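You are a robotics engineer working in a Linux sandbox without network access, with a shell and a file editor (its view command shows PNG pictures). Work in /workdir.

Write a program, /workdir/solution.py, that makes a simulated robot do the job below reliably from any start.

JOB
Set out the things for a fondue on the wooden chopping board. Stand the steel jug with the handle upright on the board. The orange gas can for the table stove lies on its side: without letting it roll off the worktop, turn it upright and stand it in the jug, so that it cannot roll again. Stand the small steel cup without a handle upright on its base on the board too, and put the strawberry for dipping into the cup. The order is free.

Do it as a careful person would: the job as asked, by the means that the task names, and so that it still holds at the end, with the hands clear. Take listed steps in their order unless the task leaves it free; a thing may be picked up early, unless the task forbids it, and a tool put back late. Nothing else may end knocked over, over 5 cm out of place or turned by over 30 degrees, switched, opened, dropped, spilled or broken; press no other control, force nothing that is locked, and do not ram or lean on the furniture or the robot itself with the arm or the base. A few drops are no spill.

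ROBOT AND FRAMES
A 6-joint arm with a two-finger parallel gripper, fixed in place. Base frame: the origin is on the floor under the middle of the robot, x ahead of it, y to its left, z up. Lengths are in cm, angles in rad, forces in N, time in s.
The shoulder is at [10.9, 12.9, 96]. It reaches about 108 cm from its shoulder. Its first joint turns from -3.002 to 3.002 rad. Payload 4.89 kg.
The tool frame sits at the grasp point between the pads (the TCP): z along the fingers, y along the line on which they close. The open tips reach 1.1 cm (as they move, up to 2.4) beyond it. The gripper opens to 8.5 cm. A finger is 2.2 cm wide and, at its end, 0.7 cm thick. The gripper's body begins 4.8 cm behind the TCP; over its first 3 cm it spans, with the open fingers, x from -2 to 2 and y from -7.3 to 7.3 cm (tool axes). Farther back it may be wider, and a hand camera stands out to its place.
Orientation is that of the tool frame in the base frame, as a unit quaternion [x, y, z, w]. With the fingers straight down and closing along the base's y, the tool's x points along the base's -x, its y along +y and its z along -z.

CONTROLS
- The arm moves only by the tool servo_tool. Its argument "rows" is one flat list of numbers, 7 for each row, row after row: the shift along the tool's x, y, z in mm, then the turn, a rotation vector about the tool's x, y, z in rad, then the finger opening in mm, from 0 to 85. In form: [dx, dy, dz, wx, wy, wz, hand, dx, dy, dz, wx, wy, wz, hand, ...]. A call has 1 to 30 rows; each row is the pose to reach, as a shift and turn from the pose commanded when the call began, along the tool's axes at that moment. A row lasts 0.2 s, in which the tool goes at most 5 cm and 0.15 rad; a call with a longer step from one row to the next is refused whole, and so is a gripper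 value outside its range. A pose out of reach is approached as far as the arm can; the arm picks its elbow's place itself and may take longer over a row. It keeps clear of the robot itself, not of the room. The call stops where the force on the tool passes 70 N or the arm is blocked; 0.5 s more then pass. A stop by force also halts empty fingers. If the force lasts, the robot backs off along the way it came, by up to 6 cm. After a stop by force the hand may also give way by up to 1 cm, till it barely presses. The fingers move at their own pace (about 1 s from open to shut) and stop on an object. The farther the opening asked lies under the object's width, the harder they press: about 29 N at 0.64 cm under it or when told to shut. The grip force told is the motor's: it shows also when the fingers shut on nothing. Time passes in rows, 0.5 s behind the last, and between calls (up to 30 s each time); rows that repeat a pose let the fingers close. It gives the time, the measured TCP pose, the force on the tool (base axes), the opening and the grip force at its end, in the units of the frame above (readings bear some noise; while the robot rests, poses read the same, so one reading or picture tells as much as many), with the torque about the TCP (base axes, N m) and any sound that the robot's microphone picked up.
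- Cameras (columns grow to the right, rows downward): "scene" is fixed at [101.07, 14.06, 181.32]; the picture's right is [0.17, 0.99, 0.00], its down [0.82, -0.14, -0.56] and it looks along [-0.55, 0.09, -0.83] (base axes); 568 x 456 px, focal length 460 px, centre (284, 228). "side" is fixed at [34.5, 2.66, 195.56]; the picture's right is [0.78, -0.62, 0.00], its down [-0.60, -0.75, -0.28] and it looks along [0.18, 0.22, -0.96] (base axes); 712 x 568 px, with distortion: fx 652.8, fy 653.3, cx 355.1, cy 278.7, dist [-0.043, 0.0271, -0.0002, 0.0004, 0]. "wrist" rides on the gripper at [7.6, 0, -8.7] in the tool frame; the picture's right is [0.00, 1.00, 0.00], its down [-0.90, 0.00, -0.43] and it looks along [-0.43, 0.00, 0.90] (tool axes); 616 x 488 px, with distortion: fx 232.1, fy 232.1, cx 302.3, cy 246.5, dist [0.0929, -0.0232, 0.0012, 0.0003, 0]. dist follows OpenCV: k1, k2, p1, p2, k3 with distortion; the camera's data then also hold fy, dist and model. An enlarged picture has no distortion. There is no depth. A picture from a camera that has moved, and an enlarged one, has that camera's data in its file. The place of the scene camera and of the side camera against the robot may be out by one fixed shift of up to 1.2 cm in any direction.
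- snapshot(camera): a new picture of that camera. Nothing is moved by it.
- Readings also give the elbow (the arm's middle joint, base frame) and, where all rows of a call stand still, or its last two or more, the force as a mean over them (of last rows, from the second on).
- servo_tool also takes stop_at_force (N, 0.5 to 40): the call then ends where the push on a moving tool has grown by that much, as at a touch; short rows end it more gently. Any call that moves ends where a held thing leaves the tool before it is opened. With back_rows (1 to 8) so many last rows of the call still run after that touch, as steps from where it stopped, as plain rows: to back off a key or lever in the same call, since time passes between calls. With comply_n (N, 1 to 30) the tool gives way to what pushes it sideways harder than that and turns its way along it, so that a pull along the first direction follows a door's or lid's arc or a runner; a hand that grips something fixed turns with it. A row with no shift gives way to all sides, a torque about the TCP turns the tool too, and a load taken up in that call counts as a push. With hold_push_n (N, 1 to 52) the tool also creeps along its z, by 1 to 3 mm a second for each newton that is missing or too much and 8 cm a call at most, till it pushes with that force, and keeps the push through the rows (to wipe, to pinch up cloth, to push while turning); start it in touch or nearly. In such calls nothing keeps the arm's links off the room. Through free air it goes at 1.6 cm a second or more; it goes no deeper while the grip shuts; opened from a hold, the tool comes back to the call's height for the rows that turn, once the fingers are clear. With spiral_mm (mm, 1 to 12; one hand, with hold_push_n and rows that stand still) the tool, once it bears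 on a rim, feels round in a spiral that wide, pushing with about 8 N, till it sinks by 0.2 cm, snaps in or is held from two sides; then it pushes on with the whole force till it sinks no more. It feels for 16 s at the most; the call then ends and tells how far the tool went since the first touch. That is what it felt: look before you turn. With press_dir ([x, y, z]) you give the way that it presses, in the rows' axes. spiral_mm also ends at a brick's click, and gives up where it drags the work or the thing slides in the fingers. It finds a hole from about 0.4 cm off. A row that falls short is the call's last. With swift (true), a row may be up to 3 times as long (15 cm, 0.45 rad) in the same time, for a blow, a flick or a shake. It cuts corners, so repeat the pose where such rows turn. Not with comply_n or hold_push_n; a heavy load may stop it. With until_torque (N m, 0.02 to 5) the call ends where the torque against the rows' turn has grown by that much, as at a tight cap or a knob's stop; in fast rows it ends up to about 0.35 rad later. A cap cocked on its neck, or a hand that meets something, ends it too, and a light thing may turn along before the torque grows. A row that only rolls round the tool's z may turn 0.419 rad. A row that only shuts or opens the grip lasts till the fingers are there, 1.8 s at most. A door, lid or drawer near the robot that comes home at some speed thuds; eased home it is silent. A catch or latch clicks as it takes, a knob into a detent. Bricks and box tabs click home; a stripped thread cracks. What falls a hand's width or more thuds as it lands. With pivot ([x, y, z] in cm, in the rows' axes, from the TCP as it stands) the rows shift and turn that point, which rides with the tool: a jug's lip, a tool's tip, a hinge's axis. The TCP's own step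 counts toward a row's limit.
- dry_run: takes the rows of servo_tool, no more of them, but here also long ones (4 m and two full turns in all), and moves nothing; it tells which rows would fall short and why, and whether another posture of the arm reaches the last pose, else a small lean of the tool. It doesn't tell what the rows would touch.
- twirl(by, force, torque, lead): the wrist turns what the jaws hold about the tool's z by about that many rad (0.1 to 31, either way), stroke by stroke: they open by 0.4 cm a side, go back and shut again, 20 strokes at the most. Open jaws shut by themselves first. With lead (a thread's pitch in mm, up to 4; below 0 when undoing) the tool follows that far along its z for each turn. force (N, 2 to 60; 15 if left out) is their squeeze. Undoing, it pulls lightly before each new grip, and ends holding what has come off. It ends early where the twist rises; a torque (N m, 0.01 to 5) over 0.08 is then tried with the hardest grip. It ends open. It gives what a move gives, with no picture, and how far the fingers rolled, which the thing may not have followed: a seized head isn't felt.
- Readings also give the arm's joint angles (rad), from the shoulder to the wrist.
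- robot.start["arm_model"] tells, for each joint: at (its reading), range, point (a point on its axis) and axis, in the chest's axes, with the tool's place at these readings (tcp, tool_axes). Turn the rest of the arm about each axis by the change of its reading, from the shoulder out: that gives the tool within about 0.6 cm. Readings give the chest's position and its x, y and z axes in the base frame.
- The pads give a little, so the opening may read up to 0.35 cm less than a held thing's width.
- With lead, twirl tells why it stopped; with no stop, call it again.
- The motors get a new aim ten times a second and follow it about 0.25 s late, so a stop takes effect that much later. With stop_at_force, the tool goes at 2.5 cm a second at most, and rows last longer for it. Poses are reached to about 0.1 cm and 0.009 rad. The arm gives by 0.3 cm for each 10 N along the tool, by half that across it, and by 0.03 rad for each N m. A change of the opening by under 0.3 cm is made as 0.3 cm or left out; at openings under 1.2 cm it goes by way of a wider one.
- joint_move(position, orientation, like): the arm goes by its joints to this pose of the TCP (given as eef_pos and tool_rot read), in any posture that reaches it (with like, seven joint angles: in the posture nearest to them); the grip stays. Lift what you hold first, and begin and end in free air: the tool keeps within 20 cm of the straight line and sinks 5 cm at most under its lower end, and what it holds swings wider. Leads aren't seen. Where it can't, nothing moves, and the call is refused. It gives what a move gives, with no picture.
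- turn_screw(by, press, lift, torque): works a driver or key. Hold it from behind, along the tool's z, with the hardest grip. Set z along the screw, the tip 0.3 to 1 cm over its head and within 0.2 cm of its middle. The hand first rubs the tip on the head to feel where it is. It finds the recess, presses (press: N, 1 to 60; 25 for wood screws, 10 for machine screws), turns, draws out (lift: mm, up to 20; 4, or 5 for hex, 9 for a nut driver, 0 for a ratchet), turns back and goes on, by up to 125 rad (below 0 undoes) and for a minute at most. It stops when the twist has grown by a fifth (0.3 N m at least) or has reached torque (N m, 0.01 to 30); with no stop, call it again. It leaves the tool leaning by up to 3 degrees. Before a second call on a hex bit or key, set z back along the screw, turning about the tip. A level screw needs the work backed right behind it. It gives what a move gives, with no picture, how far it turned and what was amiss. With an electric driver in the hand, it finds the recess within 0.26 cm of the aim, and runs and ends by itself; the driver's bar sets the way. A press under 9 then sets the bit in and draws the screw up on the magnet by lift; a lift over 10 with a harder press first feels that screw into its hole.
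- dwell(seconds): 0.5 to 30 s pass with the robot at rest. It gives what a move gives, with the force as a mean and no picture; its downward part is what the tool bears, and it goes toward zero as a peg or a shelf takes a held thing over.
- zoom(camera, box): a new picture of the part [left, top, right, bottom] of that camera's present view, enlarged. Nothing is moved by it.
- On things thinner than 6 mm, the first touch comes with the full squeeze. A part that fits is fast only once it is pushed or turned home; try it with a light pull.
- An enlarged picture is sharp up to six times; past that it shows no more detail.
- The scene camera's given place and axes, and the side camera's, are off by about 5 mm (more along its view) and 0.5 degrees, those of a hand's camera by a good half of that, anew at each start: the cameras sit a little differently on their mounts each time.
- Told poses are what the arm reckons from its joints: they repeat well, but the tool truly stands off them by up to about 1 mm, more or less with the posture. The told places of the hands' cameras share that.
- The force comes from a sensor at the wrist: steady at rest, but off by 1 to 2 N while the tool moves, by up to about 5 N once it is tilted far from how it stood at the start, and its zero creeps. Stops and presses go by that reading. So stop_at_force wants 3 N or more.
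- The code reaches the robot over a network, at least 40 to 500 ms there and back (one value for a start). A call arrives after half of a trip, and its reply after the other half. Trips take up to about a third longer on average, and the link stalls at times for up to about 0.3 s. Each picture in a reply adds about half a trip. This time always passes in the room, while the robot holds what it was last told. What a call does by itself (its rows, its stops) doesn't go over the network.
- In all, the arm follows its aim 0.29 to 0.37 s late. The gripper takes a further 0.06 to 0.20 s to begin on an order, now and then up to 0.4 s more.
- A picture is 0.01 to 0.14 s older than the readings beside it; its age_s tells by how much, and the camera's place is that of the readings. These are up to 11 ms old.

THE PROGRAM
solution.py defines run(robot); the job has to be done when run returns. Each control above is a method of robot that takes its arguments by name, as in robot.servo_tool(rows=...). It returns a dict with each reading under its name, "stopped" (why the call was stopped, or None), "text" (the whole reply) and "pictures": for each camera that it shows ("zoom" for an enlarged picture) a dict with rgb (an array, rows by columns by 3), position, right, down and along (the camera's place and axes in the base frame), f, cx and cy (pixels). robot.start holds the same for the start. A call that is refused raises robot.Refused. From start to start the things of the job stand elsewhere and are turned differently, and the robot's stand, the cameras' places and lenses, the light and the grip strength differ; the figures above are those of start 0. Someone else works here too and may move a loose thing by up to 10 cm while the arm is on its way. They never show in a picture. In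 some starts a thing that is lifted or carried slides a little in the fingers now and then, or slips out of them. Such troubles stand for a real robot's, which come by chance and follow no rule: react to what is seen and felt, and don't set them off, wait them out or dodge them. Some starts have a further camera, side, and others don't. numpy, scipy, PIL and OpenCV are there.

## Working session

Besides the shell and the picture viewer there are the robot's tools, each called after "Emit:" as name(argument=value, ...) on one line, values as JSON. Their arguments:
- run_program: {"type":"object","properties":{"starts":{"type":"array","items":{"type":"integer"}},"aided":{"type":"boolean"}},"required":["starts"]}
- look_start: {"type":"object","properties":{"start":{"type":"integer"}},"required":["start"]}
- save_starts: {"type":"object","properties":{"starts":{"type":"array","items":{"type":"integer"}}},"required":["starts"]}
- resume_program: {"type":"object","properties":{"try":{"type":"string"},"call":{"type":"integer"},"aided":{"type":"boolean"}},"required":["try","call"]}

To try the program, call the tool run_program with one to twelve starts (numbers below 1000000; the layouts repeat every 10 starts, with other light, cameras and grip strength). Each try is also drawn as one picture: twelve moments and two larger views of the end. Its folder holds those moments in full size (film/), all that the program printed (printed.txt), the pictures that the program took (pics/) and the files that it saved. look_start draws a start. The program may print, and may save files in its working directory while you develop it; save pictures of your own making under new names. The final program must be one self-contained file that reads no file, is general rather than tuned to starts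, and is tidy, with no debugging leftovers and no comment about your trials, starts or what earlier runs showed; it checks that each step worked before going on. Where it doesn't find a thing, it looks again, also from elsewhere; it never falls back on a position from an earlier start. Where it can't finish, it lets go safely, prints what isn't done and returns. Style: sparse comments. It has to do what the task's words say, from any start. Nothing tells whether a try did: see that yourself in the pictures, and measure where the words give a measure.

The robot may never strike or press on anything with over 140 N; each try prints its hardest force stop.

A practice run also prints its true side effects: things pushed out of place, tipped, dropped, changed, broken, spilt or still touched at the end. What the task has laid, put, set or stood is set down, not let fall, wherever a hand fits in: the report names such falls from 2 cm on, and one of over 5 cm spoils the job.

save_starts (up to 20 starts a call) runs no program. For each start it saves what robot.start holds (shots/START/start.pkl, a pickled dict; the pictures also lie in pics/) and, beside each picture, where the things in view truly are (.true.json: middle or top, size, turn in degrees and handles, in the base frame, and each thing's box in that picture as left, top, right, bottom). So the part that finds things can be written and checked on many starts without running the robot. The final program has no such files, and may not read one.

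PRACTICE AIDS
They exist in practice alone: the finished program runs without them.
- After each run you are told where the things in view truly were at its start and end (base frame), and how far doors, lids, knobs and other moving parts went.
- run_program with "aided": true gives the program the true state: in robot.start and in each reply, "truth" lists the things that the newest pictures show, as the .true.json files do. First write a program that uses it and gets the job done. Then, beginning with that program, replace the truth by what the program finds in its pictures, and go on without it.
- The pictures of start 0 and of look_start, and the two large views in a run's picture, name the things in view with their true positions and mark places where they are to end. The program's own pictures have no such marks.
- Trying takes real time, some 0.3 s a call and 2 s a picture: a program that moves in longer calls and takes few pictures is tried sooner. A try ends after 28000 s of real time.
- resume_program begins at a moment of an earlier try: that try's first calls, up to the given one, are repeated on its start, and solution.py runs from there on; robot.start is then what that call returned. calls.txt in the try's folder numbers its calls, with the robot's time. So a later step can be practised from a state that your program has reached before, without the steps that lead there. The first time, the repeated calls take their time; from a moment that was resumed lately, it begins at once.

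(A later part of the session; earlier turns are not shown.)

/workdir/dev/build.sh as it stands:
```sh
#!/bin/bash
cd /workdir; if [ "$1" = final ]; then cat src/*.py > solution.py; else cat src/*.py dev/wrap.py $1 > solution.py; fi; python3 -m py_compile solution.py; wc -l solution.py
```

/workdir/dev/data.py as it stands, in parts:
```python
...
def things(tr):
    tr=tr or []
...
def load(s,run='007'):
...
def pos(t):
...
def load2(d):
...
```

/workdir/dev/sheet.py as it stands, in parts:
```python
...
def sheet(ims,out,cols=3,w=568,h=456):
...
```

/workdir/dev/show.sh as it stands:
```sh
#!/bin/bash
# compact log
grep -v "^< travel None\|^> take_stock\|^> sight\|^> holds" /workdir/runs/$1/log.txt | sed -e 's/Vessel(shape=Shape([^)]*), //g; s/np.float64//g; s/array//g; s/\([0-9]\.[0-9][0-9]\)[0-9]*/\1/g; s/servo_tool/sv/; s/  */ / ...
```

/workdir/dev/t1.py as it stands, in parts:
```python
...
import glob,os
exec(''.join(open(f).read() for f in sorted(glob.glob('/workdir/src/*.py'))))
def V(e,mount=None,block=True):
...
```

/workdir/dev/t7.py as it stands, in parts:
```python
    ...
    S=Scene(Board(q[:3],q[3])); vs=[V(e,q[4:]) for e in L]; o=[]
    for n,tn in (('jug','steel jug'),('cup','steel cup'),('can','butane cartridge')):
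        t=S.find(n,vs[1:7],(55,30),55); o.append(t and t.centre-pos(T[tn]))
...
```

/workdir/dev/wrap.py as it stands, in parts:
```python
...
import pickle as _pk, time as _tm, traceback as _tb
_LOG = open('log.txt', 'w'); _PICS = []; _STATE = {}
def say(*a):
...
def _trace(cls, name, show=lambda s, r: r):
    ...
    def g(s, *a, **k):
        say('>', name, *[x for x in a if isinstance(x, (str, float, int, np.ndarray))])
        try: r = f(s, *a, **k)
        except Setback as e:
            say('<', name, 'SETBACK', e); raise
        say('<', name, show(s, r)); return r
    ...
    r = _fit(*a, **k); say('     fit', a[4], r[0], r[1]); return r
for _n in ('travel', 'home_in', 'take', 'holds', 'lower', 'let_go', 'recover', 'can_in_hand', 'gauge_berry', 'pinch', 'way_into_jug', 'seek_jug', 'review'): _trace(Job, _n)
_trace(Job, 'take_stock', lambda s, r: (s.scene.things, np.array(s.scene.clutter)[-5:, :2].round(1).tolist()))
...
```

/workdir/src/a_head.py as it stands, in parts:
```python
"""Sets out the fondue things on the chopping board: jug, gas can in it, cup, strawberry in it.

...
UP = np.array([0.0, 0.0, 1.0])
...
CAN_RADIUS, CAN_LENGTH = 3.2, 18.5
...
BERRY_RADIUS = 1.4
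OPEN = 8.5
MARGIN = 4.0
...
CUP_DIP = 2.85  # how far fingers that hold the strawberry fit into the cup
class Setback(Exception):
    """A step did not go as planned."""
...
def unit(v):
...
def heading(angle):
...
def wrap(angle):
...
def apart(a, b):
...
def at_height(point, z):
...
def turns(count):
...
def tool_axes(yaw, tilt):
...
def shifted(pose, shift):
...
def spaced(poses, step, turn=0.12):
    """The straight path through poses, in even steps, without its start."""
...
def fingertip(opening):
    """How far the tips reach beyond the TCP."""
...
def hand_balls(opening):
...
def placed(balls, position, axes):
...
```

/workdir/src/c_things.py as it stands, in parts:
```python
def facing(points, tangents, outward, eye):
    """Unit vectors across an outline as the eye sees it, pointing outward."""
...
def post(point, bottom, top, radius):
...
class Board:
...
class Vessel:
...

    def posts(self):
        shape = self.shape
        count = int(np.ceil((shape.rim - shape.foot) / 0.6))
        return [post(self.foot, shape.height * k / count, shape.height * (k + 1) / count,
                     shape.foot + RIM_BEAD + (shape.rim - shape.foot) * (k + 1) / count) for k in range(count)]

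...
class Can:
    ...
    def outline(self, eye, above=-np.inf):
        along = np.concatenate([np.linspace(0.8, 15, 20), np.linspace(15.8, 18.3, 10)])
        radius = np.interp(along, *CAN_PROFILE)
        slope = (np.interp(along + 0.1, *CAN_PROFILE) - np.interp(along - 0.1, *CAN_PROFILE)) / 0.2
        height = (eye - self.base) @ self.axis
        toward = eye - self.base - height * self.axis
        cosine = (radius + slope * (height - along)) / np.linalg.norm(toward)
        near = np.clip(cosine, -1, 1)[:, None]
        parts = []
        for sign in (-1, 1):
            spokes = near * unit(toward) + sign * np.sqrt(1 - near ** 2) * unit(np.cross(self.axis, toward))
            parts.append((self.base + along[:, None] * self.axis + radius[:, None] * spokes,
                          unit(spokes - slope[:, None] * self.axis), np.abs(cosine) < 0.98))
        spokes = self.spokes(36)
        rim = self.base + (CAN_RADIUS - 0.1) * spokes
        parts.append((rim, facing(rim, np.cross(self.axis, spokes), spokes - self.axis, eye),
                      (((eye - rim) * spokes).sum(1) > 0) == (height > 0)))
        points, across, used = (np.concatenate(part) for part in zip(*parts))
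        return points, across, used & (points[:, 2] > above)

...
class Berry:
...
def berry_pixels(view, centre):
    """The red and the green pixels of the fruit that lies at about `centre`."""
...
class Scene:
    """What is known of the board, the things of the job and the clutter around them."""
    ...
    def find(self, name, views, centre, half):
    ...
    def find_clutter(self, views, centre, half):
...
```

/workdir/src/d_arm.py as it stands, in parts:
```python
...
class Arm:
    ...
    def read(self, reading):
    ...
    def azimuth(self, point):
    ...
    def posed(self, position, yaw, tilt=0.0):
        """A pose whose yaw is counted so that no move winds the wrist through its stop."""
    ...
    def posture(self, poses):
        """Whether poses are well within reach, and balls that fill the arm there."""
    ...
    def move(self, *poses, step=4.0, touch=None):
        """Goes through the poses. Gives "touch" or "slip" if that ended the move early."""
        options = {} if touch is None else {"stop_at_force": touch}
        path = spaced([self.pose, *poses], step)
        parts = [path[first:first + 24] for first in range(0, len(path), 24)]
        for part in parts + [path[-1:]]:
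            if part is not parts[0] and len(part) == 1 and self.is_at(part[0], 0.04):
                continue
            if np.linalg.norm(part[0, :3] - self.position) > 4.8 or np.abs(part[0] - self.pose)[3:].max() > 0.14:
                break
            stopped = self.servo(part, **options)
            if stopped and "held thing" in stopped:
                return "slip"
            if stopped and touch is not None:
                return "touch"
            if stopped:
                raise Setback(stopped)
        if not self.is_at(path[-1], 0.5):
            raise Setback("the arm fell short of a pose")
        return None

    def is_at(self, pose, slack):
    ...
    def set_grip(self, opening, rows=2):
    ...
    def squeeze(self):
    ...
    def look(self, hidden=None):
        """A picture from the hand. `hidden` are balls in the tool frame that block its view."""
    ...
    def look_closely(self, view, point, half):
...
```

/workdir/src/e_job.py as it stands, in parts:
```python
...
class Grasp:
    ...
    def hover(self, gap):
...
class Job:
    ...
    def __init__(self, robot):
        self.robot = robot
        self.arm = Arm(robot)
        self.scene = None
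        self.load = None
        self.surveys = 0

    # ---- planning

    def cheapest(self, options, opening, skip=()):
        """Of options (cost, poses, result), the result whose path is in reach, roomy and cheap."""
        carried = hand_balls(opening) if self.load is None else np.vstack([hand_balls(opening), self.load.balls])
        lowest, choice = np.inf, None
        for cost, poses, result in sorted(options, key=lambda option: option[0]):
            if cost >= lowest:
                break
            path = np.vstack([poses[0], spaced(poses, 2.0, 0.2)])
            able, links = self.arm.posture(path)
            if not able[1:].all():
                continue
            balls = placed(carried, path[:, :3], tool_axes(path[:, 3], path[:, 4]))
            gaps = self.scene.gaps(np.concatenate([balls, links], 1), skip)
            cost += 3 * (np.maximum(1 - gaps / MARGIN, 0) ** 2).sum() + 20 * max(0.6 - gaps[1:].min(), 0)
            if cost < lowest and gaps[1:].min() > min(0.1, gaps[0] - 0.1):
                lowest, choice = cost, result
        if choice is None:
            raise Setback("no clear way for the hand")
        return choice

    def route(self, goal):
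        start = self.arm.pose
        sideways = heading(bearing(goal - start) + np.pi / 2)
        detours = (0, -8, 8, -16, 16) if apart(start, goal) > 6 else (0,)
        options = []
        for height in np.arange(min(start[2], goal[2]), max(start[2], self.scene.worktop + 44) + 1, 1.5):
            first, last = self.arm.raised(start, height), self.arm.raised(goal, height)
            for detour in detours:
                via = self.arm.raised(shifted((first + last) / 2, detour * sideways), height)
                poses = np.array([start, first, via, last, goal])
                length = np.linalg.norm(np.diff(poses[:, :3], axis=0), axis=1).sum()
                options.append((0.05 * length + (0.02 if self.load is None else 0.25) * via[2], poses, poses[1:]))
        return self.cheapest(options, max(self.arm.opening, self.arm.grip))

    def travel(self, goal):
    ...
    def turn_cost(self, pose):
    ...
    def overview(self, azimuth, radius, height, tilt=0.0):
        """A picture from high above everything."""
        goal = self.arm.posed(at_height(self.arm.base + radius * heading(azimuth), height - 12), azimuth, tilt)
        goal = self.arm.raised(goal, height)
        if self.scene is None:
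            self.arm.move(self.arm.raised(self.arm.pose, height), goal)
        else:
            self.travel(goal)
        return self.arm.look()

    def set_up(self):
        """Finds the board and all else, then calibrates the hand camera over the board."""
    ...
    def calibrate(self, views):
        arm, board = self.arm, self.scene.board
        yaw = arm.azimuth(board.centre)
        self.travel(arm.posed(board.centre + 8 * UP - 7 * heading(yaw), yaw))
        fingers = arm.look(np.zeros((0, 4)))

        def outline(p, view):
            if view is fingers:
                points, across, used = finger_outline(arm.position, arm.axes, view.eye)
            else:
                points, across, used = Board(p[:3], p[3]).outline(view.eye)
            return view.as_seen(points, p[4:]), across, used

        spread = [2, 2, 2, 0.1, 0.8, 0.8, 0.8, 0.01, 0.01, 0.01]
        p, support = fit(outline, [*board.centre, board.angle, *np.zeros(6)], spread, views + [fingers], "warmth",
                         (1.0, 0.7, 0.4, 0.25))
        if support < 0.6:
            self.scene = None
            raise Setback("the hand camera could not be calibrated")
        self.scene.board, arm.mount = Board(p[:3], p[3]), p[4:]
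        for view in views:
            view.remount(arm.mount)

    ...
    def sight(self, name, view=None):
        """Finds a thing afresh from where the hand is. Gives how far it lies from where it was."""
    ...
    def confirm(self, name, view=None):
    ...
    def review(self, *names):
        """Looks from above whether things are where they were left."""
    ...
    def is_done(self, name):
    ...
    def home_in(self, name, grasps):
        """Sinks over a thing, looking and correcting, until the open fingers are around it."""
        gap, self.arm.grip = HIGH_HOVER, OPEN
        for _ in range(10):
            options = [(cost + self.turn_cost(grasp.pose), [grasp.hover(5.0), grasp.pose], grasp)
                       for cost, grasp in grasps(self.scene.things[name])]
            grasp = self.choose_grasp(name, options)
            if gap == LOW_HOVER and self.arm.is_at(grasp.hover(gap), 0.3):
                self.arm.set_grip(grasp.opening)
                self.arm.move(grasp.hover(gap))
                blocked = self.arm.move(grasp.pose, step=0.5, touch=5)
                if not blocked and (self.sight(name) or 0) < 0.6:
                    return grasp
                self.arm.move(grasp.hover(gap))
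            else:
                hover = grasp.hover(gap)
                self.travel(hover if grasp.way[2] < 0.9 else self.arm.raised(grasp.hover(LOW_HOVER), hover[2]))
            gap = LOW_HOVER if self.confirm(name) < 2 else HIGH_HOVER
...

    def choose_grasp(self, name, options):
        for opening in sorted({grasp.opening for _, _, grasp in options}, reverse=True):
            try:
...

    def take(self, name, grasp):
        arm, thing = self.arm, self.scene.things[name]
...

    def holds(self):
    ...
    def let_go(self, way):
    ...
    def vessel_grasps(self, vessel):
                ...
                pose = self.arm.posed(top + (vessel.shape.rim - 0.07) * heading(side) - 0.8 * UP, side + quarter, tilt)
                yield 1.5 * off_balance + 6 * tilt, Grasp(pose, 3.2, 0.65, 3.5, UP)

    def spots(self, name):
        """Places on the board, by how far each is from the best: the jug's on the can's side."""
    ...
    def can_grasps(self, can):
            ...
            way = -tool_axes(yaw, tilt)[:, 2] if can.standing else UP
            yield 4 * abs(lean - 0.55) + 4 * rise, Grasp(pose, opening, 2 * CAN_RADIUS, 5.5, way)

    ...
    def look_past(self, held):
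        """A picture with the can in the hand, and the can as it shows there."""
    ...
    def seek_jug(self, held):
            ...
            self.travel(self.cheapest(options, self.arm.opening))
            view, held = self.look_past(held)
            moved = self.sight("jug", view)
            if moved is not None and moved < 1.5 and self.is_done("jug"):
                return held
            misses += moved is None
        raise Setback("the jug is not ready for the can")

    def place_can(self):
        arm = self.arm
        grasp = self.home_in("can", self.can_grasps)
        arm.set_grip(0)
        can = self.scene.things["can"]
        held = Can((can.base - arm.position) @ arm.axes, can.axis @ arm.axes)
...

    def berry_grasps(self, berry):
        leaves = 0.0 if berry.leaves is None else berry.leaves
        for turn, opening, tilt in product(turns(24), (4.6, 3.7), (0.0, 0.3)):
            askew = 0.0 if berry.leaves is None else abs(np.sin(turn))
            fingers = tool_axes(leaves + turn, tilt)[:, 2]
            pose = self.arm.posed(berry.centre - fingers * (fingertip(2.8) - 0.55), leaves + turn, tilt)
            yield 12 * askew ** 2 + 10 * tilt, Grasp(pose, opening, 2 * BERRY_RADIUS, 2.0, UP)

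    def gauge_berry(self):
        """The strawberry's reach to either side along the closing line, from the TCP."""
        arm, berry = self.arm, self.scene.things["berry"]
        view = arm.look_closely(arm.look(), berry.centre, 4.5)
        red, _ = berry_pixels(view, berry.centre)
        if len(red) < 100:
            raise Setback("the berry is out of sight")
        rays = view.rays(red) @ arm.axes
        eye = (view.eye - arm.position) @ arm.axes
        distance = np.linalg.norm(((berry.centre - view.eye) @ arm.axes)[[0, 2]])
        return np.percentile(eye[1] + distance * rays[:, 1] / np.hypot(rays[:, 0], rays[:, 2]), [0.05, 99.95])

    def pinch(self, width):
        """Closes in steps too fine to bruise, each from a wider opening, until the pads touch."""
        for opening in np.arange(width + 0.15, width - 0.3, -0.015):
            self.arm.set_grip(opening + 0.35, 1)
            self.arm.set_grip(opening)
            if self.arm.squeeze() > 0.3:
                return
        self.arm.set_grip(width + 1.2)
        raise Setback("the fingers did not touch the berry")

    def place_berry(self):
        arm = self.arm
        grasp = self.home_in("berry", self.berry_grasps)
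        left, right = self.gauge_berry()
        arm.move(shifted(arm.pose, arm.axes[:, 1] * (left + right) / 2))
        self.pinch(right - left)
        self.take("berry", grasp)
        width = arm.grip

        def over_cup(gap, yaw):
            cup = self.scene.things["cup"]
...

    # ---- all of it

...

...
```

```bash
cd /workdir; dev/show.sh 016_start22 190 | awk '/home_in can/{f=1} f' | grep -v "sv 2 \|sv 1 " | head -130
```

```text
> home_in can
> travel [53.08, 61.66, 107.32, -0.78, -0.45]
 #65 sv 15 t 108.8 [53.2, 61.64, 107.26] op 8.5 0.1 F [-2.0, -0.2, -1.2] 
 #67 snapshot pic 17
 fit redness [48.04, 66.35, 93.72, 2.36, -0.0] 0.7
 fit redness [49.66, 64.75, 93.68, 5.5, 0.0] 0.87
 fit redness [51.21, 63.01, 0.0, 0.0] 0.0
 fit redness [37.42, 50.36, 96.22, 2.26, 0.0] 0.34
 fit redness [38.58, 48.94, 96.22, 5.4, -0.0] 0.33
< sight (0.29, Can(base=([43.13, 71.3 , 93.65]), axis=([ 0.71, -0.71, 0. ])))
> travel [53.01, 61.39, 100.7, -0.79, -0.45]
 #68 sv 3 t 112.0 [52.98, 61.38, 100.71] op 8.5 0.1 F [-1.4, 0.1, -0.7] 
 #69 snapshot pic 18
 fit redness [47.92, 66.47, 93.7, 2.35, -0.0] 0.82
 fit redness [49.59, 64.79, 93.65, 5.49, 0.01] 0.91
 fit redness [50.16, 64.25, 0.0, 0.0] 0.0
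< sight (0.07, Can(base=([43.07, 71.35, 93.59]), axis=([ 0.7 , -0.71, 0.01])))
 #72 sv 16 5 t 119.1 [52.97, 61.44, 93.69] op 8.5 0.1 F [-2.3, -0.9, -0.5] 
 #73 snapshot pic 19
 fit redness [47.74, 66.64, 93.76, 2.35, 0.0] 0.85
 fit redness [49.48, 64.89, 93.78, 5.49, 0.01] 0.93
< sight (0.20, Can(base=([42.97, 71.46, 93.73]), axis=([ 0.7 , -0.71, 0.01])))
< home_in Grasp(pose=([52.94, 61.42, 93.68, -0.79, -0.44]), opening=8.5, width=6.4, depth=5.5, way=([0., 0., 1.]))
> take can
< holds True
 #75 sv 8 t 124.5 [51.2, 59.64, 98.69] op 6.37 33.8 F [-1.4, 0.0, -4.1] 
< holds True
< take None
> seek_jug
> way_into_jug
< way_into_jug [24.46, 43.42, 107.63, 2.09, 1.12]
> travel [35.75, 41.83, 121.83, 2.09, 1.12]
 #77 sv 25 t 131.7 [37.89, 44.38, 118.5] op 6.37 33.2 F [-1.5, -0.3, -5.9] 
 #78 sv 5 t 133.6 [35.71, 41.81, 121.8] op 6.37 33.2 F [-2.4, -1.4, -6.1] 
< holds True
 #80 snapshot pic 20
> can_in_hand
 fit redness [1.11, -0.08, -0.19, -0.0] 0.95
 fit redness [1.11, -0.1, -0.18, -0.0] 0.95
 fit redness [1.12, -0.03, -0.2, -0.0] 0.95
 fit redness [0.58, -0.5, -0.03, -0.0] 0.37
 fit redness [1.14, 0.01, -0.19, -0.01] 0.68
 fit redness [1.51, 0.65, -0.09, -0.0] 0.37
< can_in_hand Can(base=([12.6 , -0.14, 6.1 ]), axis=([-0.9 , -0. , -0.44]))
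 fit shine [12.03, 55.12, 90.52] 0.0
 fit chill [24.38, 43.3, 93.01] 0.81
 fit shine [24.17, 43.4, 93.02] 0.94
< sight (0.36, foot=([24.17, 43.4 , 93.02]), handle=(3.50)))
< seek_jug Can(base=([12.6 , -0.14, 6.1 ]), axis=([-0.9 , -0. , -0.44]))
> way_into_jug
< way_into_jug [24.03, 43.32, 107.42, 2.61, 1.11]
> travel [24.03, 43.32, 121.62, 2.61, 1.11]
 #81 sv 9 t 137.9 [24.06, 43.29, 121.66] op 6.37 33.9 F [-3.3, -1.3, -6.1] 
< holds True
 #83 snapshot pic 21
> can_in_hand
 fit redness [1.12, -0.07, -0.18, -0.01] 0.92
 fit redness [1.12, -0.09, -0.18, -0.01] 0.92
 fit redness [1.12, -0.06, -0.18, -0.01] 0.92
 fit redness [0.68, -0.78, -0.17, 0.0] 0.47
 fit redness [1.21, 0.27, -0.14, -0.0] 0.62
 fit redness [1.54, 0.55, -0.14, -0.01] 0.33
< can_in_hand Can(base=([12.63, -0.1 , 6.05]), axis=([-0.9 , -0.01, -0.44]))
> lower [24.03, 43.32, 107.42, 2.61, 1.11] 2.2
 #84 sv 25 4.5 t 145.5 [24.01, 43.33, 115.62] op 6.37 33.7 F [-4.7, -1.7, -6.3] 
 #85 sv 25 4.5 t 151.3 [24.09, 43.27, 109.75] op 6.37 33.8 F [-4.4, -1.2, -6.5] 
 #86 sv 14 4.5 t 154.3 [24.06, 43.29, 107.56] op 6.37 33.6 F [-4.2, -1.4, -6.6] stopped in row 11: the force on the tool 
< holds True
< lower None
> let_go [0.77, -0.46, 0.44]
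 #88 sv 8 t 158.4 [29.52, 40.09, 110.66] op 8.53 0.1 F [-3.6, -1.4, -3.2] 
< let_go None
> review jug can
> travel [24.53, 44.28, 124.52, 1.17, 0.0]
 #90 sv 19 t 164.5 [24.55, 44.27, 124.53] op 8.53 0.0 F [-0.6, 0.3, 0.2] 
 #91 snapshot pic 22
 fit shine [12.67, 30.4, 90.52] 0.0
 fit chill [24.6, 43.63, 93.02] 0.64
 fit shine [24.45, 43.41, 93.02] 0.29
< sight (0.28, foot=([24.45, 43.41, 93.02]), handle=(2.35)))
 fit redness [3.17, 59.9, 0.0, 0.0] 0.0
 fit redness [25.66, 51.31, 96.21, 1.44, -0.0] 0.38
 fit redness [25.63, 49.63, 96.22, 4.55, 0.0] 0.26
 fit redness [24.67, 43.4, 0.0, 0.0] 0.0
< sight (None, Can(base=([24.17, 43.4 , 93.42]), axis=([0., 0., 1.])))
< review SETBACK the can is out of sight
> recover
< recover None
> travel [29.16, 39.75, 135.02, 1.04, 0.0]
 #93 sv 5 t 168.1 [29.05, 39.69, 135.0] op 8.53 0.1 F [0.2, 0.1, -0.4] 
 #95 snapshot pic 23
> travel [45.88, 22.92, 135.02, 0.52, 0.0]
 #96 sv 7 t 171.9 [45.99, 22.98, 134.91] op 8.53 0.0 F [0.6, 0.0, 0.7] 
 #98 snapshot pic 24
> travel [52.0, 0.0, 135.02, -0.0, 0.0]
 #99 sv 7 t 175.8 [52.0, -0.05, 135.0] op 8.53 0.1 F [-1.3, -0.2, -0.2] 
 #101 snapshot pic 25
> travel [72.0, 0.0, 135.02, 0.0, 0.25]
 #102 sv 7 t 179.7 [71.97, 0.03, 135.03] op 8.53 0.2 F [0.5, -0.5, 0.5] 
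 #104 snapshot pic 26
> travel [63.22, 32.89, 135.02, 0.52, 0.25]
 #105 sv 11 t 184.3 [63.38, 32.94, 135.07] op 8.53 0.0 F [1.2, 0.2, 0.4] 
 #107 snapshot pic 27
> travel [39.22, 57.03, 135.02, 1.04, 0.25]
 #108 sv 11 t 188.9 [39.18, 57.09, 135.12] op 8.53 0.0 F [0.4, -0.4, 0.5] 
 #110 snapshot pic 28
 fit shine [3.39, 54.82, 90.52] 0.0
 fit chill [24.45, 43.58, 93.05] 0.71
 fit shine [24.42, 43.35, 93.05] 0.51
 fit redness [-4.06, 71.78, 93.72, 1.09, 0.0] 0.28
 fit redness [-4.94, 69.67, 93.71, 4.2, 0.0] 0.24
 fit redness [-7.61, 75.57, 0.0, 0.0] 0.0
 fit redness [19.85, 50.34, 96.22, 2.28, -0.0] 0.19
 fit redness [20.89, 49.07, 96.22, 5.5, 0.0] 0.18
 fit redness [24.35, 43.48, -0.0, 0.0] 0.9
 fit shine [73.79, 16.17, 90.52] 0.83
 fit chill [23.67, 44.56, 93.02] 0.19
 fit shine [23.63, 44.41, 93.02] 0.22
< take_stock ({'jug': foot=([24.42, 43.35, 93.05]), handle=(2.25)), 'can': Can(base=([24.35, 43.48, 93.22]), axis=([-0., 0., 1.])), 'cup': foot=([73.79, 16.17, 90.52]), handle=None), 'berry'
> home_in cup
> travel [73.79, 16.17, 107.42, 0.26, 0.0]
 #111 sv 17 t 198.0 [73.76, 16.2, 107.42] op 8.53 0.0 F [-0.4, 0.2, 0.4] 
 #113 snapshot pic 29
 fit shine [73.74, 16.15, 90.53] 0.88
< sight (0.05, foot=([73.74, 16.15, 90.53]), handle=None))
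> travel [73.74, 16.15, 100.93, 0.26, 0.0]
 #114 sv 5 t 201.5 [73.82, 16.15, 100.94] op 8.53 0.0 F [-0.2, 0.0, 0.7] 
 #116 snapshot pic 30
 fit shine [73.76, 16.14, 90.61] 0.83
< sight (0.08, foot=([73.76, 16.14, 90.61]), handle=None))
```

```bash
cd /workdir; dev/show.sh 016_start27 190 | awk '/home_in berry/{f=1} f' | head -70; dev/show.sh 016_start27 190 | awk '/> seek_jug/{f=1} f' | head -50
```

```text
> home_in berry
> travel [50.55, 9.45, 103.64, -0.79, 0.0]
 #123 sv 11 t 241.4 [50.59, 9.44, 103.76] op 8.52 0.1 F [-0.3, 0.1, 0.5] 
 #124 sv 2 t 242.8 [50.56, 9.47, 103.65] op 8.52 0.1 F [-0.8, -0.6, -0.1] 
 #125 snapshot pic 29
< sight (0.40, Berry(centre=([50.77, 9.78, 91.84]), leaves=(1.01)))
> travel [50.77, 9.78, 97.14, -1.35, 0.0]
 #126 sv 7 t 246.0 [50.73, 9.78, 97.1] op 8.52 0.1 F [-0.6, 0.1, 0.5] 
 #127 sv 2 t 247.5 [50.72, 9.78, 97.11] op 8.52 0.0 F [-0.4, -0.3, 0.4] 
 #128 snapshot pic 30
< sight (0.15, Berry(centre=([50.88, 9.89, 91.84]), leaves=(0.97)))
> travel [50.88, 9.89, 97.14, -1.38, 0.0]
 #129 sv 3 t 249.9 [50.94, 9.88, 97.21] op 8.52 0.1 F [-0.4, -0.8, 0.2] 
 #130 sv 2 t 251.3 [50.86, 9.93, 97.14] op 8.52 0.0 F [-1.1, -0.1, 0.3] 
 #131 snapshot pic 31
< sight (0.03, Berry(centre=([50.84, 9.88, 91.84]), leaves=(0.97)))
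 #132 sv 2 t 254.0 [50.88, 9.92, 97.15] op 4.64 0.1 F [-0.69, -0.22, 0.39] 
 #133 sv 2 t 255.6 [50.87, 9.92, 97.14] op 4.64 0.0 F [-0.4, 0.1, 0.5] 
 #134 sv 2 t 257.1 [50.81, 9.82, 97.14] op 4.64 0.1 F [-0.3, -0.4, 0.4] 
 #135 sv 8 5 t 259.8 [50.84, 9.85, 93.63] op 4.64 0.0 F [-0.5, 0.1, 0.4] 
 #136 snapshot pic 32
< sight (0.03, Berry(centre=([50.83, 9.86, 91.84]), leaves=(1.04)))
< home_in Grasp(pose=([50.84, 9.88, 93.64, -1.38, 0. ]), opening=4.6, width=2.8, depth=2.0, way=([0., 0., 1.]))
> gauge_berry
 #137 snapshot pic 33
 #138 zoom pic 34
< gauge_berry [-1.52, 1.4]
 #139 sv 2 t 263.1 [50.77, 9.9, 93.66] op 4.64 0.1 F [-0.2, -0.3, 0.4] 
 #140 sv 2 t 264.7 [50.72, 9.8, 93.55] op 4.64 0.0 F [-0.8, -0.3, 0.2] 
> pinch 2.92
 #141 sv 1 t 266.4 [50.73, 9.79, 93.56] op 3.45 0.1 F [-0.61, -0.07, 0.19] 
 #142 sv 2 t 267.9 [50.73, 9.79, 93.55] op 3.12 1.4 F [-0.6, -0.1, 0.19] 
< pinch None
> take berry
 #146 snapshot pic 35
< holds True
 #147 sv 8 t 275.6 [53.24, 10.25, 98.57] op 3.12 1.8 F [-0.3, 0.0, -0.6] 
 #148 sv 2 t 277.0 [53.25, 10.26, 98.56] op 3.12 1.5 F [-0.7, -0.6, 0.1] 
 #149 snapshot pic 36
< holds True
< take None
> travel [47.87, 29.56, 107.54, -1.38, 0.0]
 #150 sv 14 t 281.6 [47.89, 29.6, 107.59] op 3.12 1.7 F [0.0, -0.4, 0.1] 
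 #151 sv 2 t 283.1 [47.89, 29.62, 107.47] op 3.12 1.9 F [-0.2, -0.2, 0.3] 
 #152 snapshot pic 37
< holds True
 #153 snapshot pic 38
 fit shine [35.75, 19.19, 90.45] 0.0
 fit chill [47.89, 29.37, 92.9] 0.78
 fit shine [47.86, 29.45, 92.91] 0.44
< sight (0.10, foot=([47.86, 29.45, 92.91]), handle=None))
> travel [47.86, 29.45, 105.05, -1.38, 0.0]
 #154 sv 3 t 286.2 [47.79, 29.42, 105.09] op 3.12 2.1 F [-0.7, 0.1, 0.4] 
 #155 sv 2 t 287.6 [47.88, 29.4, 105.11] op 3.12 2.4 F [-0.6, -0.4, 0.5] 
 #156 snapshot pic 39
< holds True
 #157 snapshot pic 40
 fit shine [59.5, 40.15, 90.44] 0.0
 fit chill [47.89, 29.35, 92.9] 0.82
 fit shine [47.87, 29.46, 92.9] 0.47
< sight (0.01, foot=([47.87, 29.46, 92.9 ]), handle=None))
 #158 sv 2 t 290.3 [47.92, 29.49, 104.98] op 3.12 1.6 F [-0.6, -0.3, 1.2] 
 #159 sv 2 t 291.8 [47.82, 29.44, 105.08] op 3.12 1.9 F [-0.4, -0.4, 0.5] 
 #160 sv 18 3 t 296.0 [47.88, 29.5, 100.95] op 3.08 0.7 F [-0.4, -0.7, -0.6] stopped in row 17: the force on the tool 
 #161 sv 4 t 297.9 [47.89, 29.5, 100.95] op 3.28 0.1 F [-0.5, -0.3, -0.72] 
 #162 sv 2 t 299.5 [47.89, 29.5, 100.95] op 3.08 3.1 F [-0.52, -0.22, -0.01] 
 #163 sv 8 t 302.3 [47.85, 29.42, 107.6] op 3.08 3.1 F [-0.6, -0.7, -0.7] 
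 #164 sv 2 t 303.7 [47.85, 29.42, 107.57] op 3.08 3.4 F [-0.6, -0.4, -0.1] 
 #165 snapshot pic 41
< holds True
> seek_jug
> way_into_jug
< way_into_jug [36.03, 42.14, 107.35, 0.26, 1.13]
> travel [26.92, 49.0, 121.55, 0.26, 1.13]
 #64 sv 17 t 125.2 [26.89, 49.07, 121.48] op 6.32 29.0 F [0.7, 0.2, -3.7] 
 #65 sv 2 t 126.6 [26.96, 48.96, 121.54] op 6.32 28.1 F [1.0, 0.7, -4.0] 
< holds True
 #66 snapshot pic 15
> can_in_hand
 fit redness [1.13, 0.01, -0.03, -0.0] 0.95
 fit redness [1.13, -0.0, -0.03, -0.0] 0.95
 fit redness [1.14, 0.02, -0.03, -0.0] 0.95
 fit redness [0.59, -0.28, -0.12, 0.0] 0.42
 fit redness [1.14, 0.02, -0.03, -0.0] 0.95
 fit redness [1.76, 0.74, -0.0, -0.0] 0.37
< can_in_hand Can(base=([12.68, 0.03, 5.93]), axis=([-0.91, -0. , -0.42]))
 fit shine [25.99, 29.13, 90.44] 0.0
 fit chill [36.59, 42.07, 92.95] 0.62
 fit shine [36.26, 41.99, 92.97] 0.87
< sight (0.30, foot=([36.26, 41.99, 92.97]), handle=(0.41)))
< seek_jug Can(base=([12.68, 0.03, 5.93]), axis=([-0.91, -0. , -0.42]))
> way_into_jug
< way_into_jug [36.26, 41.96, 107.37, 0.26, 1.13]
> travel [36.26, 41.96, 121.57, 0.26, 1.13]
 #67 sv 9 t 130.3 [36.24, 42.0, 121.63] op 6.32 28.3 F [0.9, 0.4, -3.4] 
 #68 sv 2 t 131.7 [36.28, 41.95, 121.52] op 6.32 28.1 F [0.8, 0.0, -3.9] 
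< holds True
 #69 snapshot pic 16
> can_in_hand
 fit redness [1.14, 0.04, -0.01, -0.0] 0.92
 fit redness [1.14, 0.03, -0.01, -0.0] 0.92
 fit redness [1.14, 0.05, -0.01, -0.0] 0.92
 fit redness [0.58, -0.28, -0.11, 0.0] 0.45
 fit redness [1.14, 0.06, -0.01, -0.0] 0.92
 fit redness [1.8, 0.7, -0.0, 0.0] 0.3
< can_in_hand Can(base=([12.71, 0.05, 5.87]), axis=([-0.91, -0. , -0.42]))
> lower [36.26, 41.96, 107.37, 0.26, 1.13] 2.2
 #70 sv 25 4.5 t 138.6 [36.28, 41.95, 115.67] op 6.32 28.1 F [0.9, -0.2, -2.6] 
 #71 sv 25 4.5 t 144.6 [36.31, 41.98, 109.57] op 6.32 29.0 F [1.0, 0.2, -3.8] 
 #72 sv 14 4.5 t 147.8 [36.29, 41.95, 107.46] op 6.32 28.6 F [1.2, 0.2, -3.6] stopped in row 12: the force on the tool 
< holds True
< lower None
> let_go [-0.88, -0.23, 0.42]
 #73 sv 2 t 149.7 [36.3, 41.95, 107.47] op 8.52 0.0 F [0.89, -0.02, -1.33] 
 #74 sv 8 t 152.4 [30.1, 40.31, 110.41] op 8.52 0.1 F [1.0, 0.5, -0.7] 
 #75 sv 2 t 153.8 [30.11, 40.3, 110.42] op 8.52 0.0 F [1.4, 0.4, -0.6] 
< let_go None
> review jug can
> travel [36.26, 41.99, 124.44, 0.95, 0.0]
 #76 sv 15 t 158.1 [36.3, 41.98, 124.39] op 8.52 0.1 F [-0.1, -0.4, -0.7] 
```

```bash
cd /workdir; dev/show.sh 016_start22 190 | grep -B14 -A6 "no clear way" | head -60; cat > dev/t12.py <<'E'
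exec(open('dev/t1.py').read())
L,T=load2('016_start27'); L2,_=load2('016_start22')
ims=[L[i]['pic']['rgb'][...,::-1] for i in (29,30,34,15,17)]+[L2[22]['pic']['rgb'][...,::-1]]
sheet(ims,'v/a.png',3,616,488)
E
python3 dev/t12.py
```

```text
 fit shine [58.4, 44.8, 90.61] 0.87
 fit chill [10.86, 46.62, 93.02] 0.14
 fit shine [10.86, 46.62, 93.02] 0.0
 fit redness [48.11, 66.55, 93.88, 2.36, -0.0] 0.81
 fit redness [49.72, 64.99, 93.84, 5.5, 0.01] 0.99
 fit redness [1.57, 65.53, -0.0, -0.0] 0.0
 fit redness [13.87, 48.75, 96.22, 0.8, 0.0] 0.15
 fit redness [12.5, 48.19, 96.22, 3.84, -0.0] 0.17
 fit shine [73.78, 16.15, 90.5] 0.78
 fit chill [12.1, 50.57, 93.02] 0.1
 fit shine [12.1, 50.57, 93.02] 0.0
< take_stock ({'jug': foot=([58.4 , 44.8 , 90.61]), handle=(1.41)), 'can': Can(base=([43.17, 71.53, 93.76]), axis=([ 0.71, -0.71, 0.01])), 'cup': foot=([73.78, 16.15, 90.5 ]), handle=None), 
> calibrate
> travel [24.86, 32.36, 101.02, 1.04, 0.0]
< travel SETBACK no clear way for the hand
< calibrate SETBACK no clear way for the hand
> recover
 #21 sv 2 8 t 34.4 [34.24, 61.93, 135.02] op 8.53 0.1 F [-0.1, -0.3, 0.6] 
< recover None
> travel [22.09, 47.34, 135.02, 1.24, 0.0]
 #22 sv 7 t 36.7 [22.12, 47.3, 135.01] op 8.53 0.0 F [0.1, 0.3, 0.2] 
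 #23 sv 2 t 38.0 [22.07, 47.4, 135.0] op 8.53 0.1 F [0.3, -0.2, 0.6] 
```

View /workdir/v/a.png

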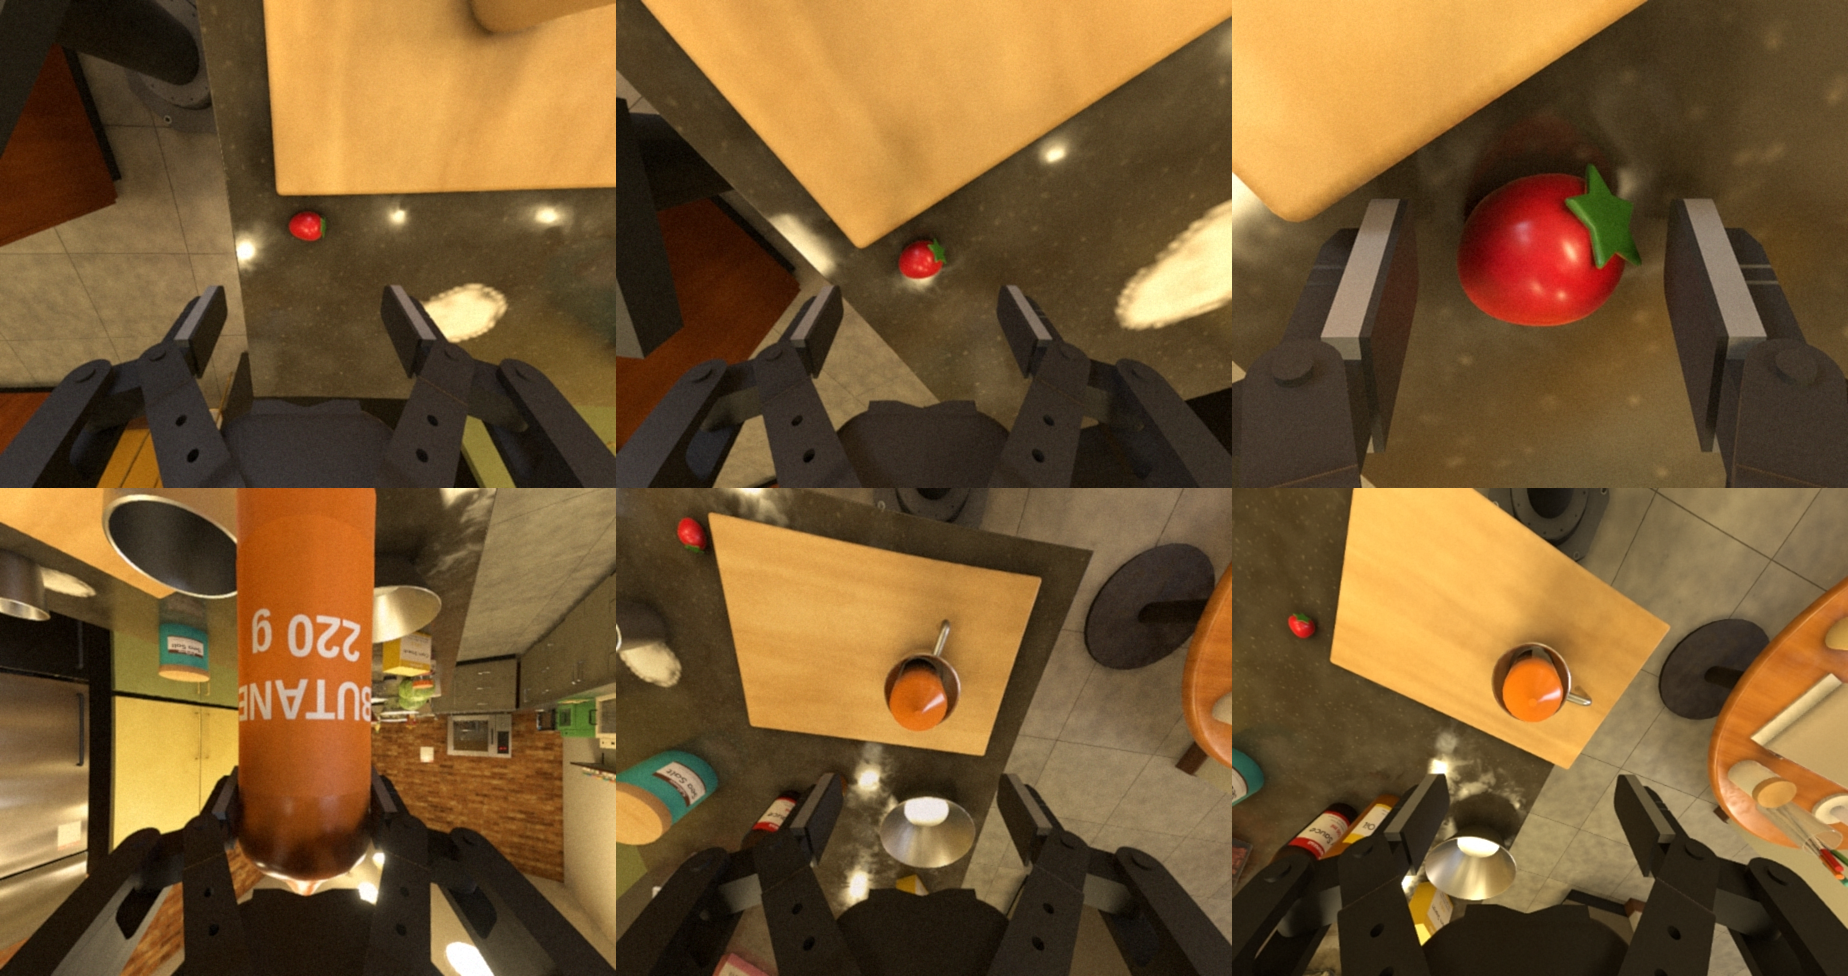

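```bash
cd /workdir; cat > dev/ed.py <<'E'
def sub(f,a,b):
    s=open(f).read(); assert s.count(a)==1,(f,a,s.count(a)); open(f,'w').write(s.replace(a,b))
def between(f,a,z,b):
    s=open(f).read(); assert s.count(a)==1,(a,s.count(a)); i=s.index(a); j=s.index(z,i) if z else len(s); open(f,'w').write(s[:i]+b+s[j:])
a,b,c,d,e=['/workdir/src/'+n for n in ('a_head.py','b_view.py','c_things.py','d_arm.py','e_job.py')]
E
python3 - <<'E'
exec(open('dev/ed.py').read())
sub(c,'''        points, across, used = (np.concatenate(part) for part in zip(*parts))
''','''        shoulder = self.base + 15.7 * self.axis + (CAN_RADIUS - 0.08) * spokes
        parts.append((shoulder, facing(shoulder, np.cross(self.axis, spokes), spokes, eye),
                      (((eye - shoulder) * spokes).sum(1) < 0) & (unit(eye - shoulder) @ self.axis > 0.85)))
        points, across, used = (np.concatenate(part) for part in zip(*parts))
''')
sub(d,"self.is_at(part[0], 0.04)","self.is_at(part[0], 0.15)")
between(e,"    def cheapest(self","    def route",'''    def rate(self, options, opening, skip=()):
        """Of options (cost, poses, result), the best whose path is in reach and clear, with its full cost."""
        carried = hand_balls(opening) if self.load is None else np.vstack([hand_balls(opening), self.load.balls])
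        lowest, choice = np.inf, None
        for cost, poses, result in sorted(options, key=lambda option: option[0]):
            if cost >= lowest:
                break
            path = np.vstack([poses[0], spaced(poses, 2.0, 0.2)])
            able, links = self.arm.posture(path)
            if not able[1:].all():
                continue
            balls = placed(carried, path[:, :3], tool_axes(path[:, 3], path[:, 4]))
            gaps = self.scene.gaps(np.concatenate([balls, links], 1), skip)
            cost += 3 * (np.maximum(1 - gaps / MARGIN, 0) ** 2).sum() + 20 * max(0.6 - gaps[1:].min(), 0)
            if cost < lowest and gaps[1:].min() > min(0.1, gaps[0] - 0.1):
                lowest, choice = cost, result
        return lowest, choice

    def cheapest(self, options, opening, skip=()):
        _, choice = self.rate(options, opening, skip)
        if choice is None:
            raise Setback("no clear way for the hand")
        return choice

''')
between(e,"    def choose_grasp(self","    def take(self",'''    def choose_grasp(self, name, grasps):
        options = [(cost + self.turn_cost(grasp.pose), [grasp.hover(5.0), grasp.pose], grasp) for cost, grasp in grasps]
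        rated = [self.rate([option for option in options if option[2].opening == opening], opening, [name])
                 for opening in {grasp.opening for _, _, grasp in options}]
        _, grasp = min(rated, key=lambda pair: pair[0])
        if grasp is None:
            raise Setback(f"no room to grasp the {name}")
        return grasp

''')
sub(e,'''            options = [(cost + self.turn_cost(grasp.pose), [grasp.hover(5.0), grasp.pose], grasp)
                       for cost, grasp in grasps(self.scene.things[name])]
            grasp = self.choose_grasp(name, options)
''','''            grasp = self.choose_grasp(name, grasps(self.scene.things[name]))
''')
sub(e,'''yield 1.5 * off_balance + 6 * tilt, Grasp(pose, 3.2, 0.65, 3.5, UP)''','''yield 8 + 1.5 * off_balance + 6 * tilt, Grasp(pose, 3.2, 0.65, 3.5, UP)''')
sub(e,'''yield 4 * abs(lean - 0.55) + 4 * rise, Grasp(pose, opening, 2 * CAN_RADIUS, 5.5, way)''','''cost = 4 * abs(lean - 0.55) + 4 * rise + 8 * (OPEN - opening)
            yield cost, Grasp(pose, opening, 2 * CAN_RADIUS, 5.5, way)''')
sub(e,'''        self.surveys = 0
''','''        self.surveys = 0
        self.calibrated = False
''')
sub(e,'''        yaw = arm.azimuth(board.centre)
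        self.travel(arm.posed(board.centre + 8 * UP - 7 * heading(yaw), yaw))
''','''        poses = [arm.posed(board.centre + 8 * UP - 7 * heading(yaw), yaw) for yaw in turns(16)]
        self.travel(self.cheapest([(self.turn_cost(pose), [shifted(pose, 20 * UP), pose], pose) for pose in poses], OPEN))
''')
sub(e,'''            self.scene = None
            raise Setback("the hand camera could not be calibrated")
        self.scene.board, arm.mount = Board(p[:3], p[3]), p[4:]
''','''            raise Setback("the hand camera could not be calibrated")
        self.scene.board, arm.mount, self.calibrated = Board(p[:3], p[3]), p[4:], True
''')
sub(e,'''                if self.scene is None:
                    self.set_up()''','''                if not self.calibrated:
                    self.set_up()''')
sub(e,'''            view, held = self.look_past(held)
            moved = self.sight("jug", view)
            if moved is not None and moved < 1.5 and self.is_done("jug"):
                return held
            misses += moved is None
''','''            view, held = self.look_past(held)
            jug = self.scene.things["jug"]
            found = self.scene.find("jug", [view], jug.foot, 13)
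            if found is None:
                misses += 1
            elif apart(found.foot, jug.foot) > 0.7:
                jug.foot = found.foot
            elif self.is_done("jug"):
                return held
            else:
                break
''')
between(e,"    def berry_grasps(self","    # ---- all of it",'''    def berry_grasps(self, berry):
        for turn, opening, tilt in product(turns(24), (4.6, 3.8), (0.0, 0.3)):
            yaw = turn + (berry.leaves or 0.0)
            pose = self.arm.posed(berry.centre - tool_axes(yaw, tilt)[:, 2] * (fingertip(2.8) - 0.55), yaw, tilt)
            askew = berry.askew(yaw)
            if askew < 0.3 or opening > 4:
                cost = 12 * askew ** 2 + 40 * (askew > 0.3) + 10 * tilt + 8 * (4.6 - opening)
                yield cost, Grasp(pose, opening, 2 * BERRY_RADIUS, 2.0, UP)

    def gauge_berry(self):
        """The strawberry's reach to either side along the closing line, from the TCP."""
        arm, berry = self.arm, self.scene.things["berry"]
        view = arm.look_closely(arm.look(), berry.centre, 4.5)
        red, green = berry_pixels(view, berry.centre)
        if len(red) < 100:
            raise Setback("the berry is out of sight")
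        rays = view.rays(np.vstack([red, green])) @ arm.axes
        eye = (view.eye - arm.position) @ arm.axes
        distance = np.linalg.norm(((berry.centre - view.eye) @ arm.axes)[[0, 2]])
        return np.percentile(eye[1] + distance * rays[:, 1] / np.hypot(rays[:, 0], rays[:, 2]), [0.05, 99.95])

    def pinch(self, width):
        """Closes in steps too fine to bruise, each from a wider opening, until the pads touch."""
        for opening in np.arange(width + 0.2, width - 0.3, -0.015):
            self.arm.set_grip(opening + 0.35, 1)
            self.arm.set_grip(opening)
            if self.arm.squeeze() > 0.3:
                return
        self.arm.set_grip(width + 1.2)
        raise Setback("the fingers did not touch the berry")

    def lay_berry_free(self):
        """Lays the strawberry on the board, where it can be gripped across its narrow side."""
        grasp, berry = self.load.grasp, self.load.thing
        options = []
        for _, spot in self.spots("berry"):
            pose = shifted(grasp.pose, spot + (BERRY_RADIUS + 0.15) * UP - berry.centre)
            options.append((0.02 * apart(pose, grasp.pose), [shifted(pose, 8 * UP), shifted(pose, 2.5 * UP)], pose))
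        pose = self.cheapest(options, OPEN)
        self.travel(shifted(pose, 2.5 * UP))
        self.arm.move(pose, step=0.3, touch=3)
        self.let_go(UP)
        self.scene.things["berry"] = Berry(berry.centre + pose[:3] - grasp.pose[:3], berry.leaves)

    def put_into_cup(self):
        arm, width = self.arm, self.arm.grip

        def over_cup(gap, yaw):
            cup = self.scene.things["cup"]
            return arm.posed(at_height(cup.foot, cup.top + fingertip(width) + gap), yaw)

        options = [(self.turn_cost(over_cup(0, yaw)), [over_cup(5, yaw), over_cup(-CUP_DIP, yaw)], yaw)
                   for yaw in arm.pose[3] + turns(24)]
        yaw = self.cheapest(options, width, ["cup"])
        gap = 4.5
        for _ in range(6):
            self.travel(over_cup(gap, yaw))
            moved = self.confirm("cup")
            if gap < 4.5 and moved < 0.15:
                break
            gap = 2.0 if moved < 2 else 4.5
        for dip, slack in ((CUP_DIP, 0.32), (2.0, 0.6), (1.7, 0.9)):
            arm.move(over_cup(2.0, yaw))
            arm.move(over_cup(-dip, yaw), step=0.3, touch=3)
            inside = arm.position[2] < over_cup(-1.55, yaw)[2]
            if inside:
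                arm.set_grip(width + slack, 4)
                arm.set_grip(width)
            arm.move(over_cup(4.5, yaw), step=1.0)
            if not self.holds():
                return
            self.confirm("cup")
        raise Setback("the berry did not get into the cup")

    def place_berry(self):
        arm = self.arm
        grasp = self.home_in("berry", self.berry_grasps)
        left, right = self.gauge_berry()
        arm.move(shifted(arm.pose, arm.axes[:, 1] * (left + right) / 2))
        self.pinch(right - left)
        self.take("berry", grasp)
        if self.load.thing.askew(grasp.pose[3]) > 0.5:
            return self.lay_berry_free()
        self.put_into_cup()
        self.load, self.scene.things["berry"] = None, Berry(self.scene.things["cup"].centre)
        self.review("cup", "berry")

''')
sub(c,'''    def posts(self):
        return [post(self.centre, -BERRY_RADIUS''','''    def askew(self, yaw):
        return 0.0 if self.leaves is None else abs(np.sin(yaw - self.leaves))

    def posts(self):
        return [post(self.centre, -BERRY_RADIUS''')
w='dev/wrap.py'
sub(w,"say('>', name, *[x for x in a if isinstance(x, (str, float, int, np.ndarray))])","say('>', name, *[x for x in a if isinstance(x, (str, float, int, np.ndarray))], '[w%d c%d]' % (_tm.time() - _T0, _tm.process_time()))")
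sub(w,"_STATE = {}","_STATE = {}; _T0 = _tm.time()")
sub(w,"'review')","'review', 'lay_berry_free', 'put_into_cup')")
E
cat > dev/t15.py <<'E'
exec(open('dev/t1.py').read())
for d,i in (('016_start27',17),('016_start22',22)):
    L,T=load2(d); e=L[i]; v=V(e,e['mount'])
    bt=T['chopping board']; S=Scene(Board(np.r_[bt['centre'][:2],92.95],np.radians(bt['yaw'])))
    c=pos(things(e['truth'])['butane cartridge'])
    _f=fit
    def fit(*a,**k):
        r=_f(*a,**k); print('   ',r); return r
    t=time.time(); r=S.find('can',[v],c,13); print(r,c,time.time()-t); fit=_f
    t=time.time(); r=S.find('jug',[v],c,13); print(r,time.time()-t)
    t=time.time(); vs=[V(x,e['mount']) for x in L[1:7]]; S.find_clutter(vs,(50,30),60); print('clutter',time.time()-t)
    for n in S.things: t=time.time(); S.things[n]=S.find(n,vs,(50,30),60); print(n,time.time()-t)
E
OMP_NUM_THREADS=1 python3 dev/t15.py
```

```text
    (array([25.02, 45.49, 96.15,  0.8 , -0.  ]), 0.45454545454545453)
    (array([23.7 , 44.13, 96.16,  3.94, -0.  ]), 0.35064935064935066)
    (array([36.48, 42.11, -0.  , -0.  ]), 1.0)
Can(base=array([36.48, 42.11, 93.15]), axis=array([-0., -0.,  1.])) [ 36.4  42.  102.6] 0.15882515907287598
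Vessel(shape=Shape(rim=4.65, foot=4.3, height=12.0), foot=array([35.86, 42.04, 92.94]), handle=None) 0.04218173027038574
clutter 1.3787643909454346
jug 0.641082763671875
can 0.9641046524047852
cup 0.5742812156677246
berry 0.46384310722351074
    (array([ 3.1, 60. ,  0. ,  0. ]), 0.0)
    (array([25.61, 51.28, 96.14,  1.42, -0.  ]), 0.34177215189873417)
    (array([25.62, 49.66, 96.15,  4.55,  0.  ]), 0.2597402597402597)
    (array([24.41, 43.58,  0.  ,  0.  ]), 0.9705882352941176)
Can(base=array([24.41, 43.58, 93.15]), axis=array([0., 0., 1.])) [ 24.1  43.5 102.6] 0.12427711486816406
Vessel(shape=Shape(rim=4.65, foot=4.3, height=12.0), foot=array([24.45, 43.43, 92.95]), handle=None) 0.037270307540893555
clutter 1.0358123779296875
jug 0.5039215087890625
can 0.9713296890258789
cup 0.452533483505249
berry 0.35553860664367676
```

```bash
cd /workdir; dev/build.sh
```

```text
1430 solution.py
```

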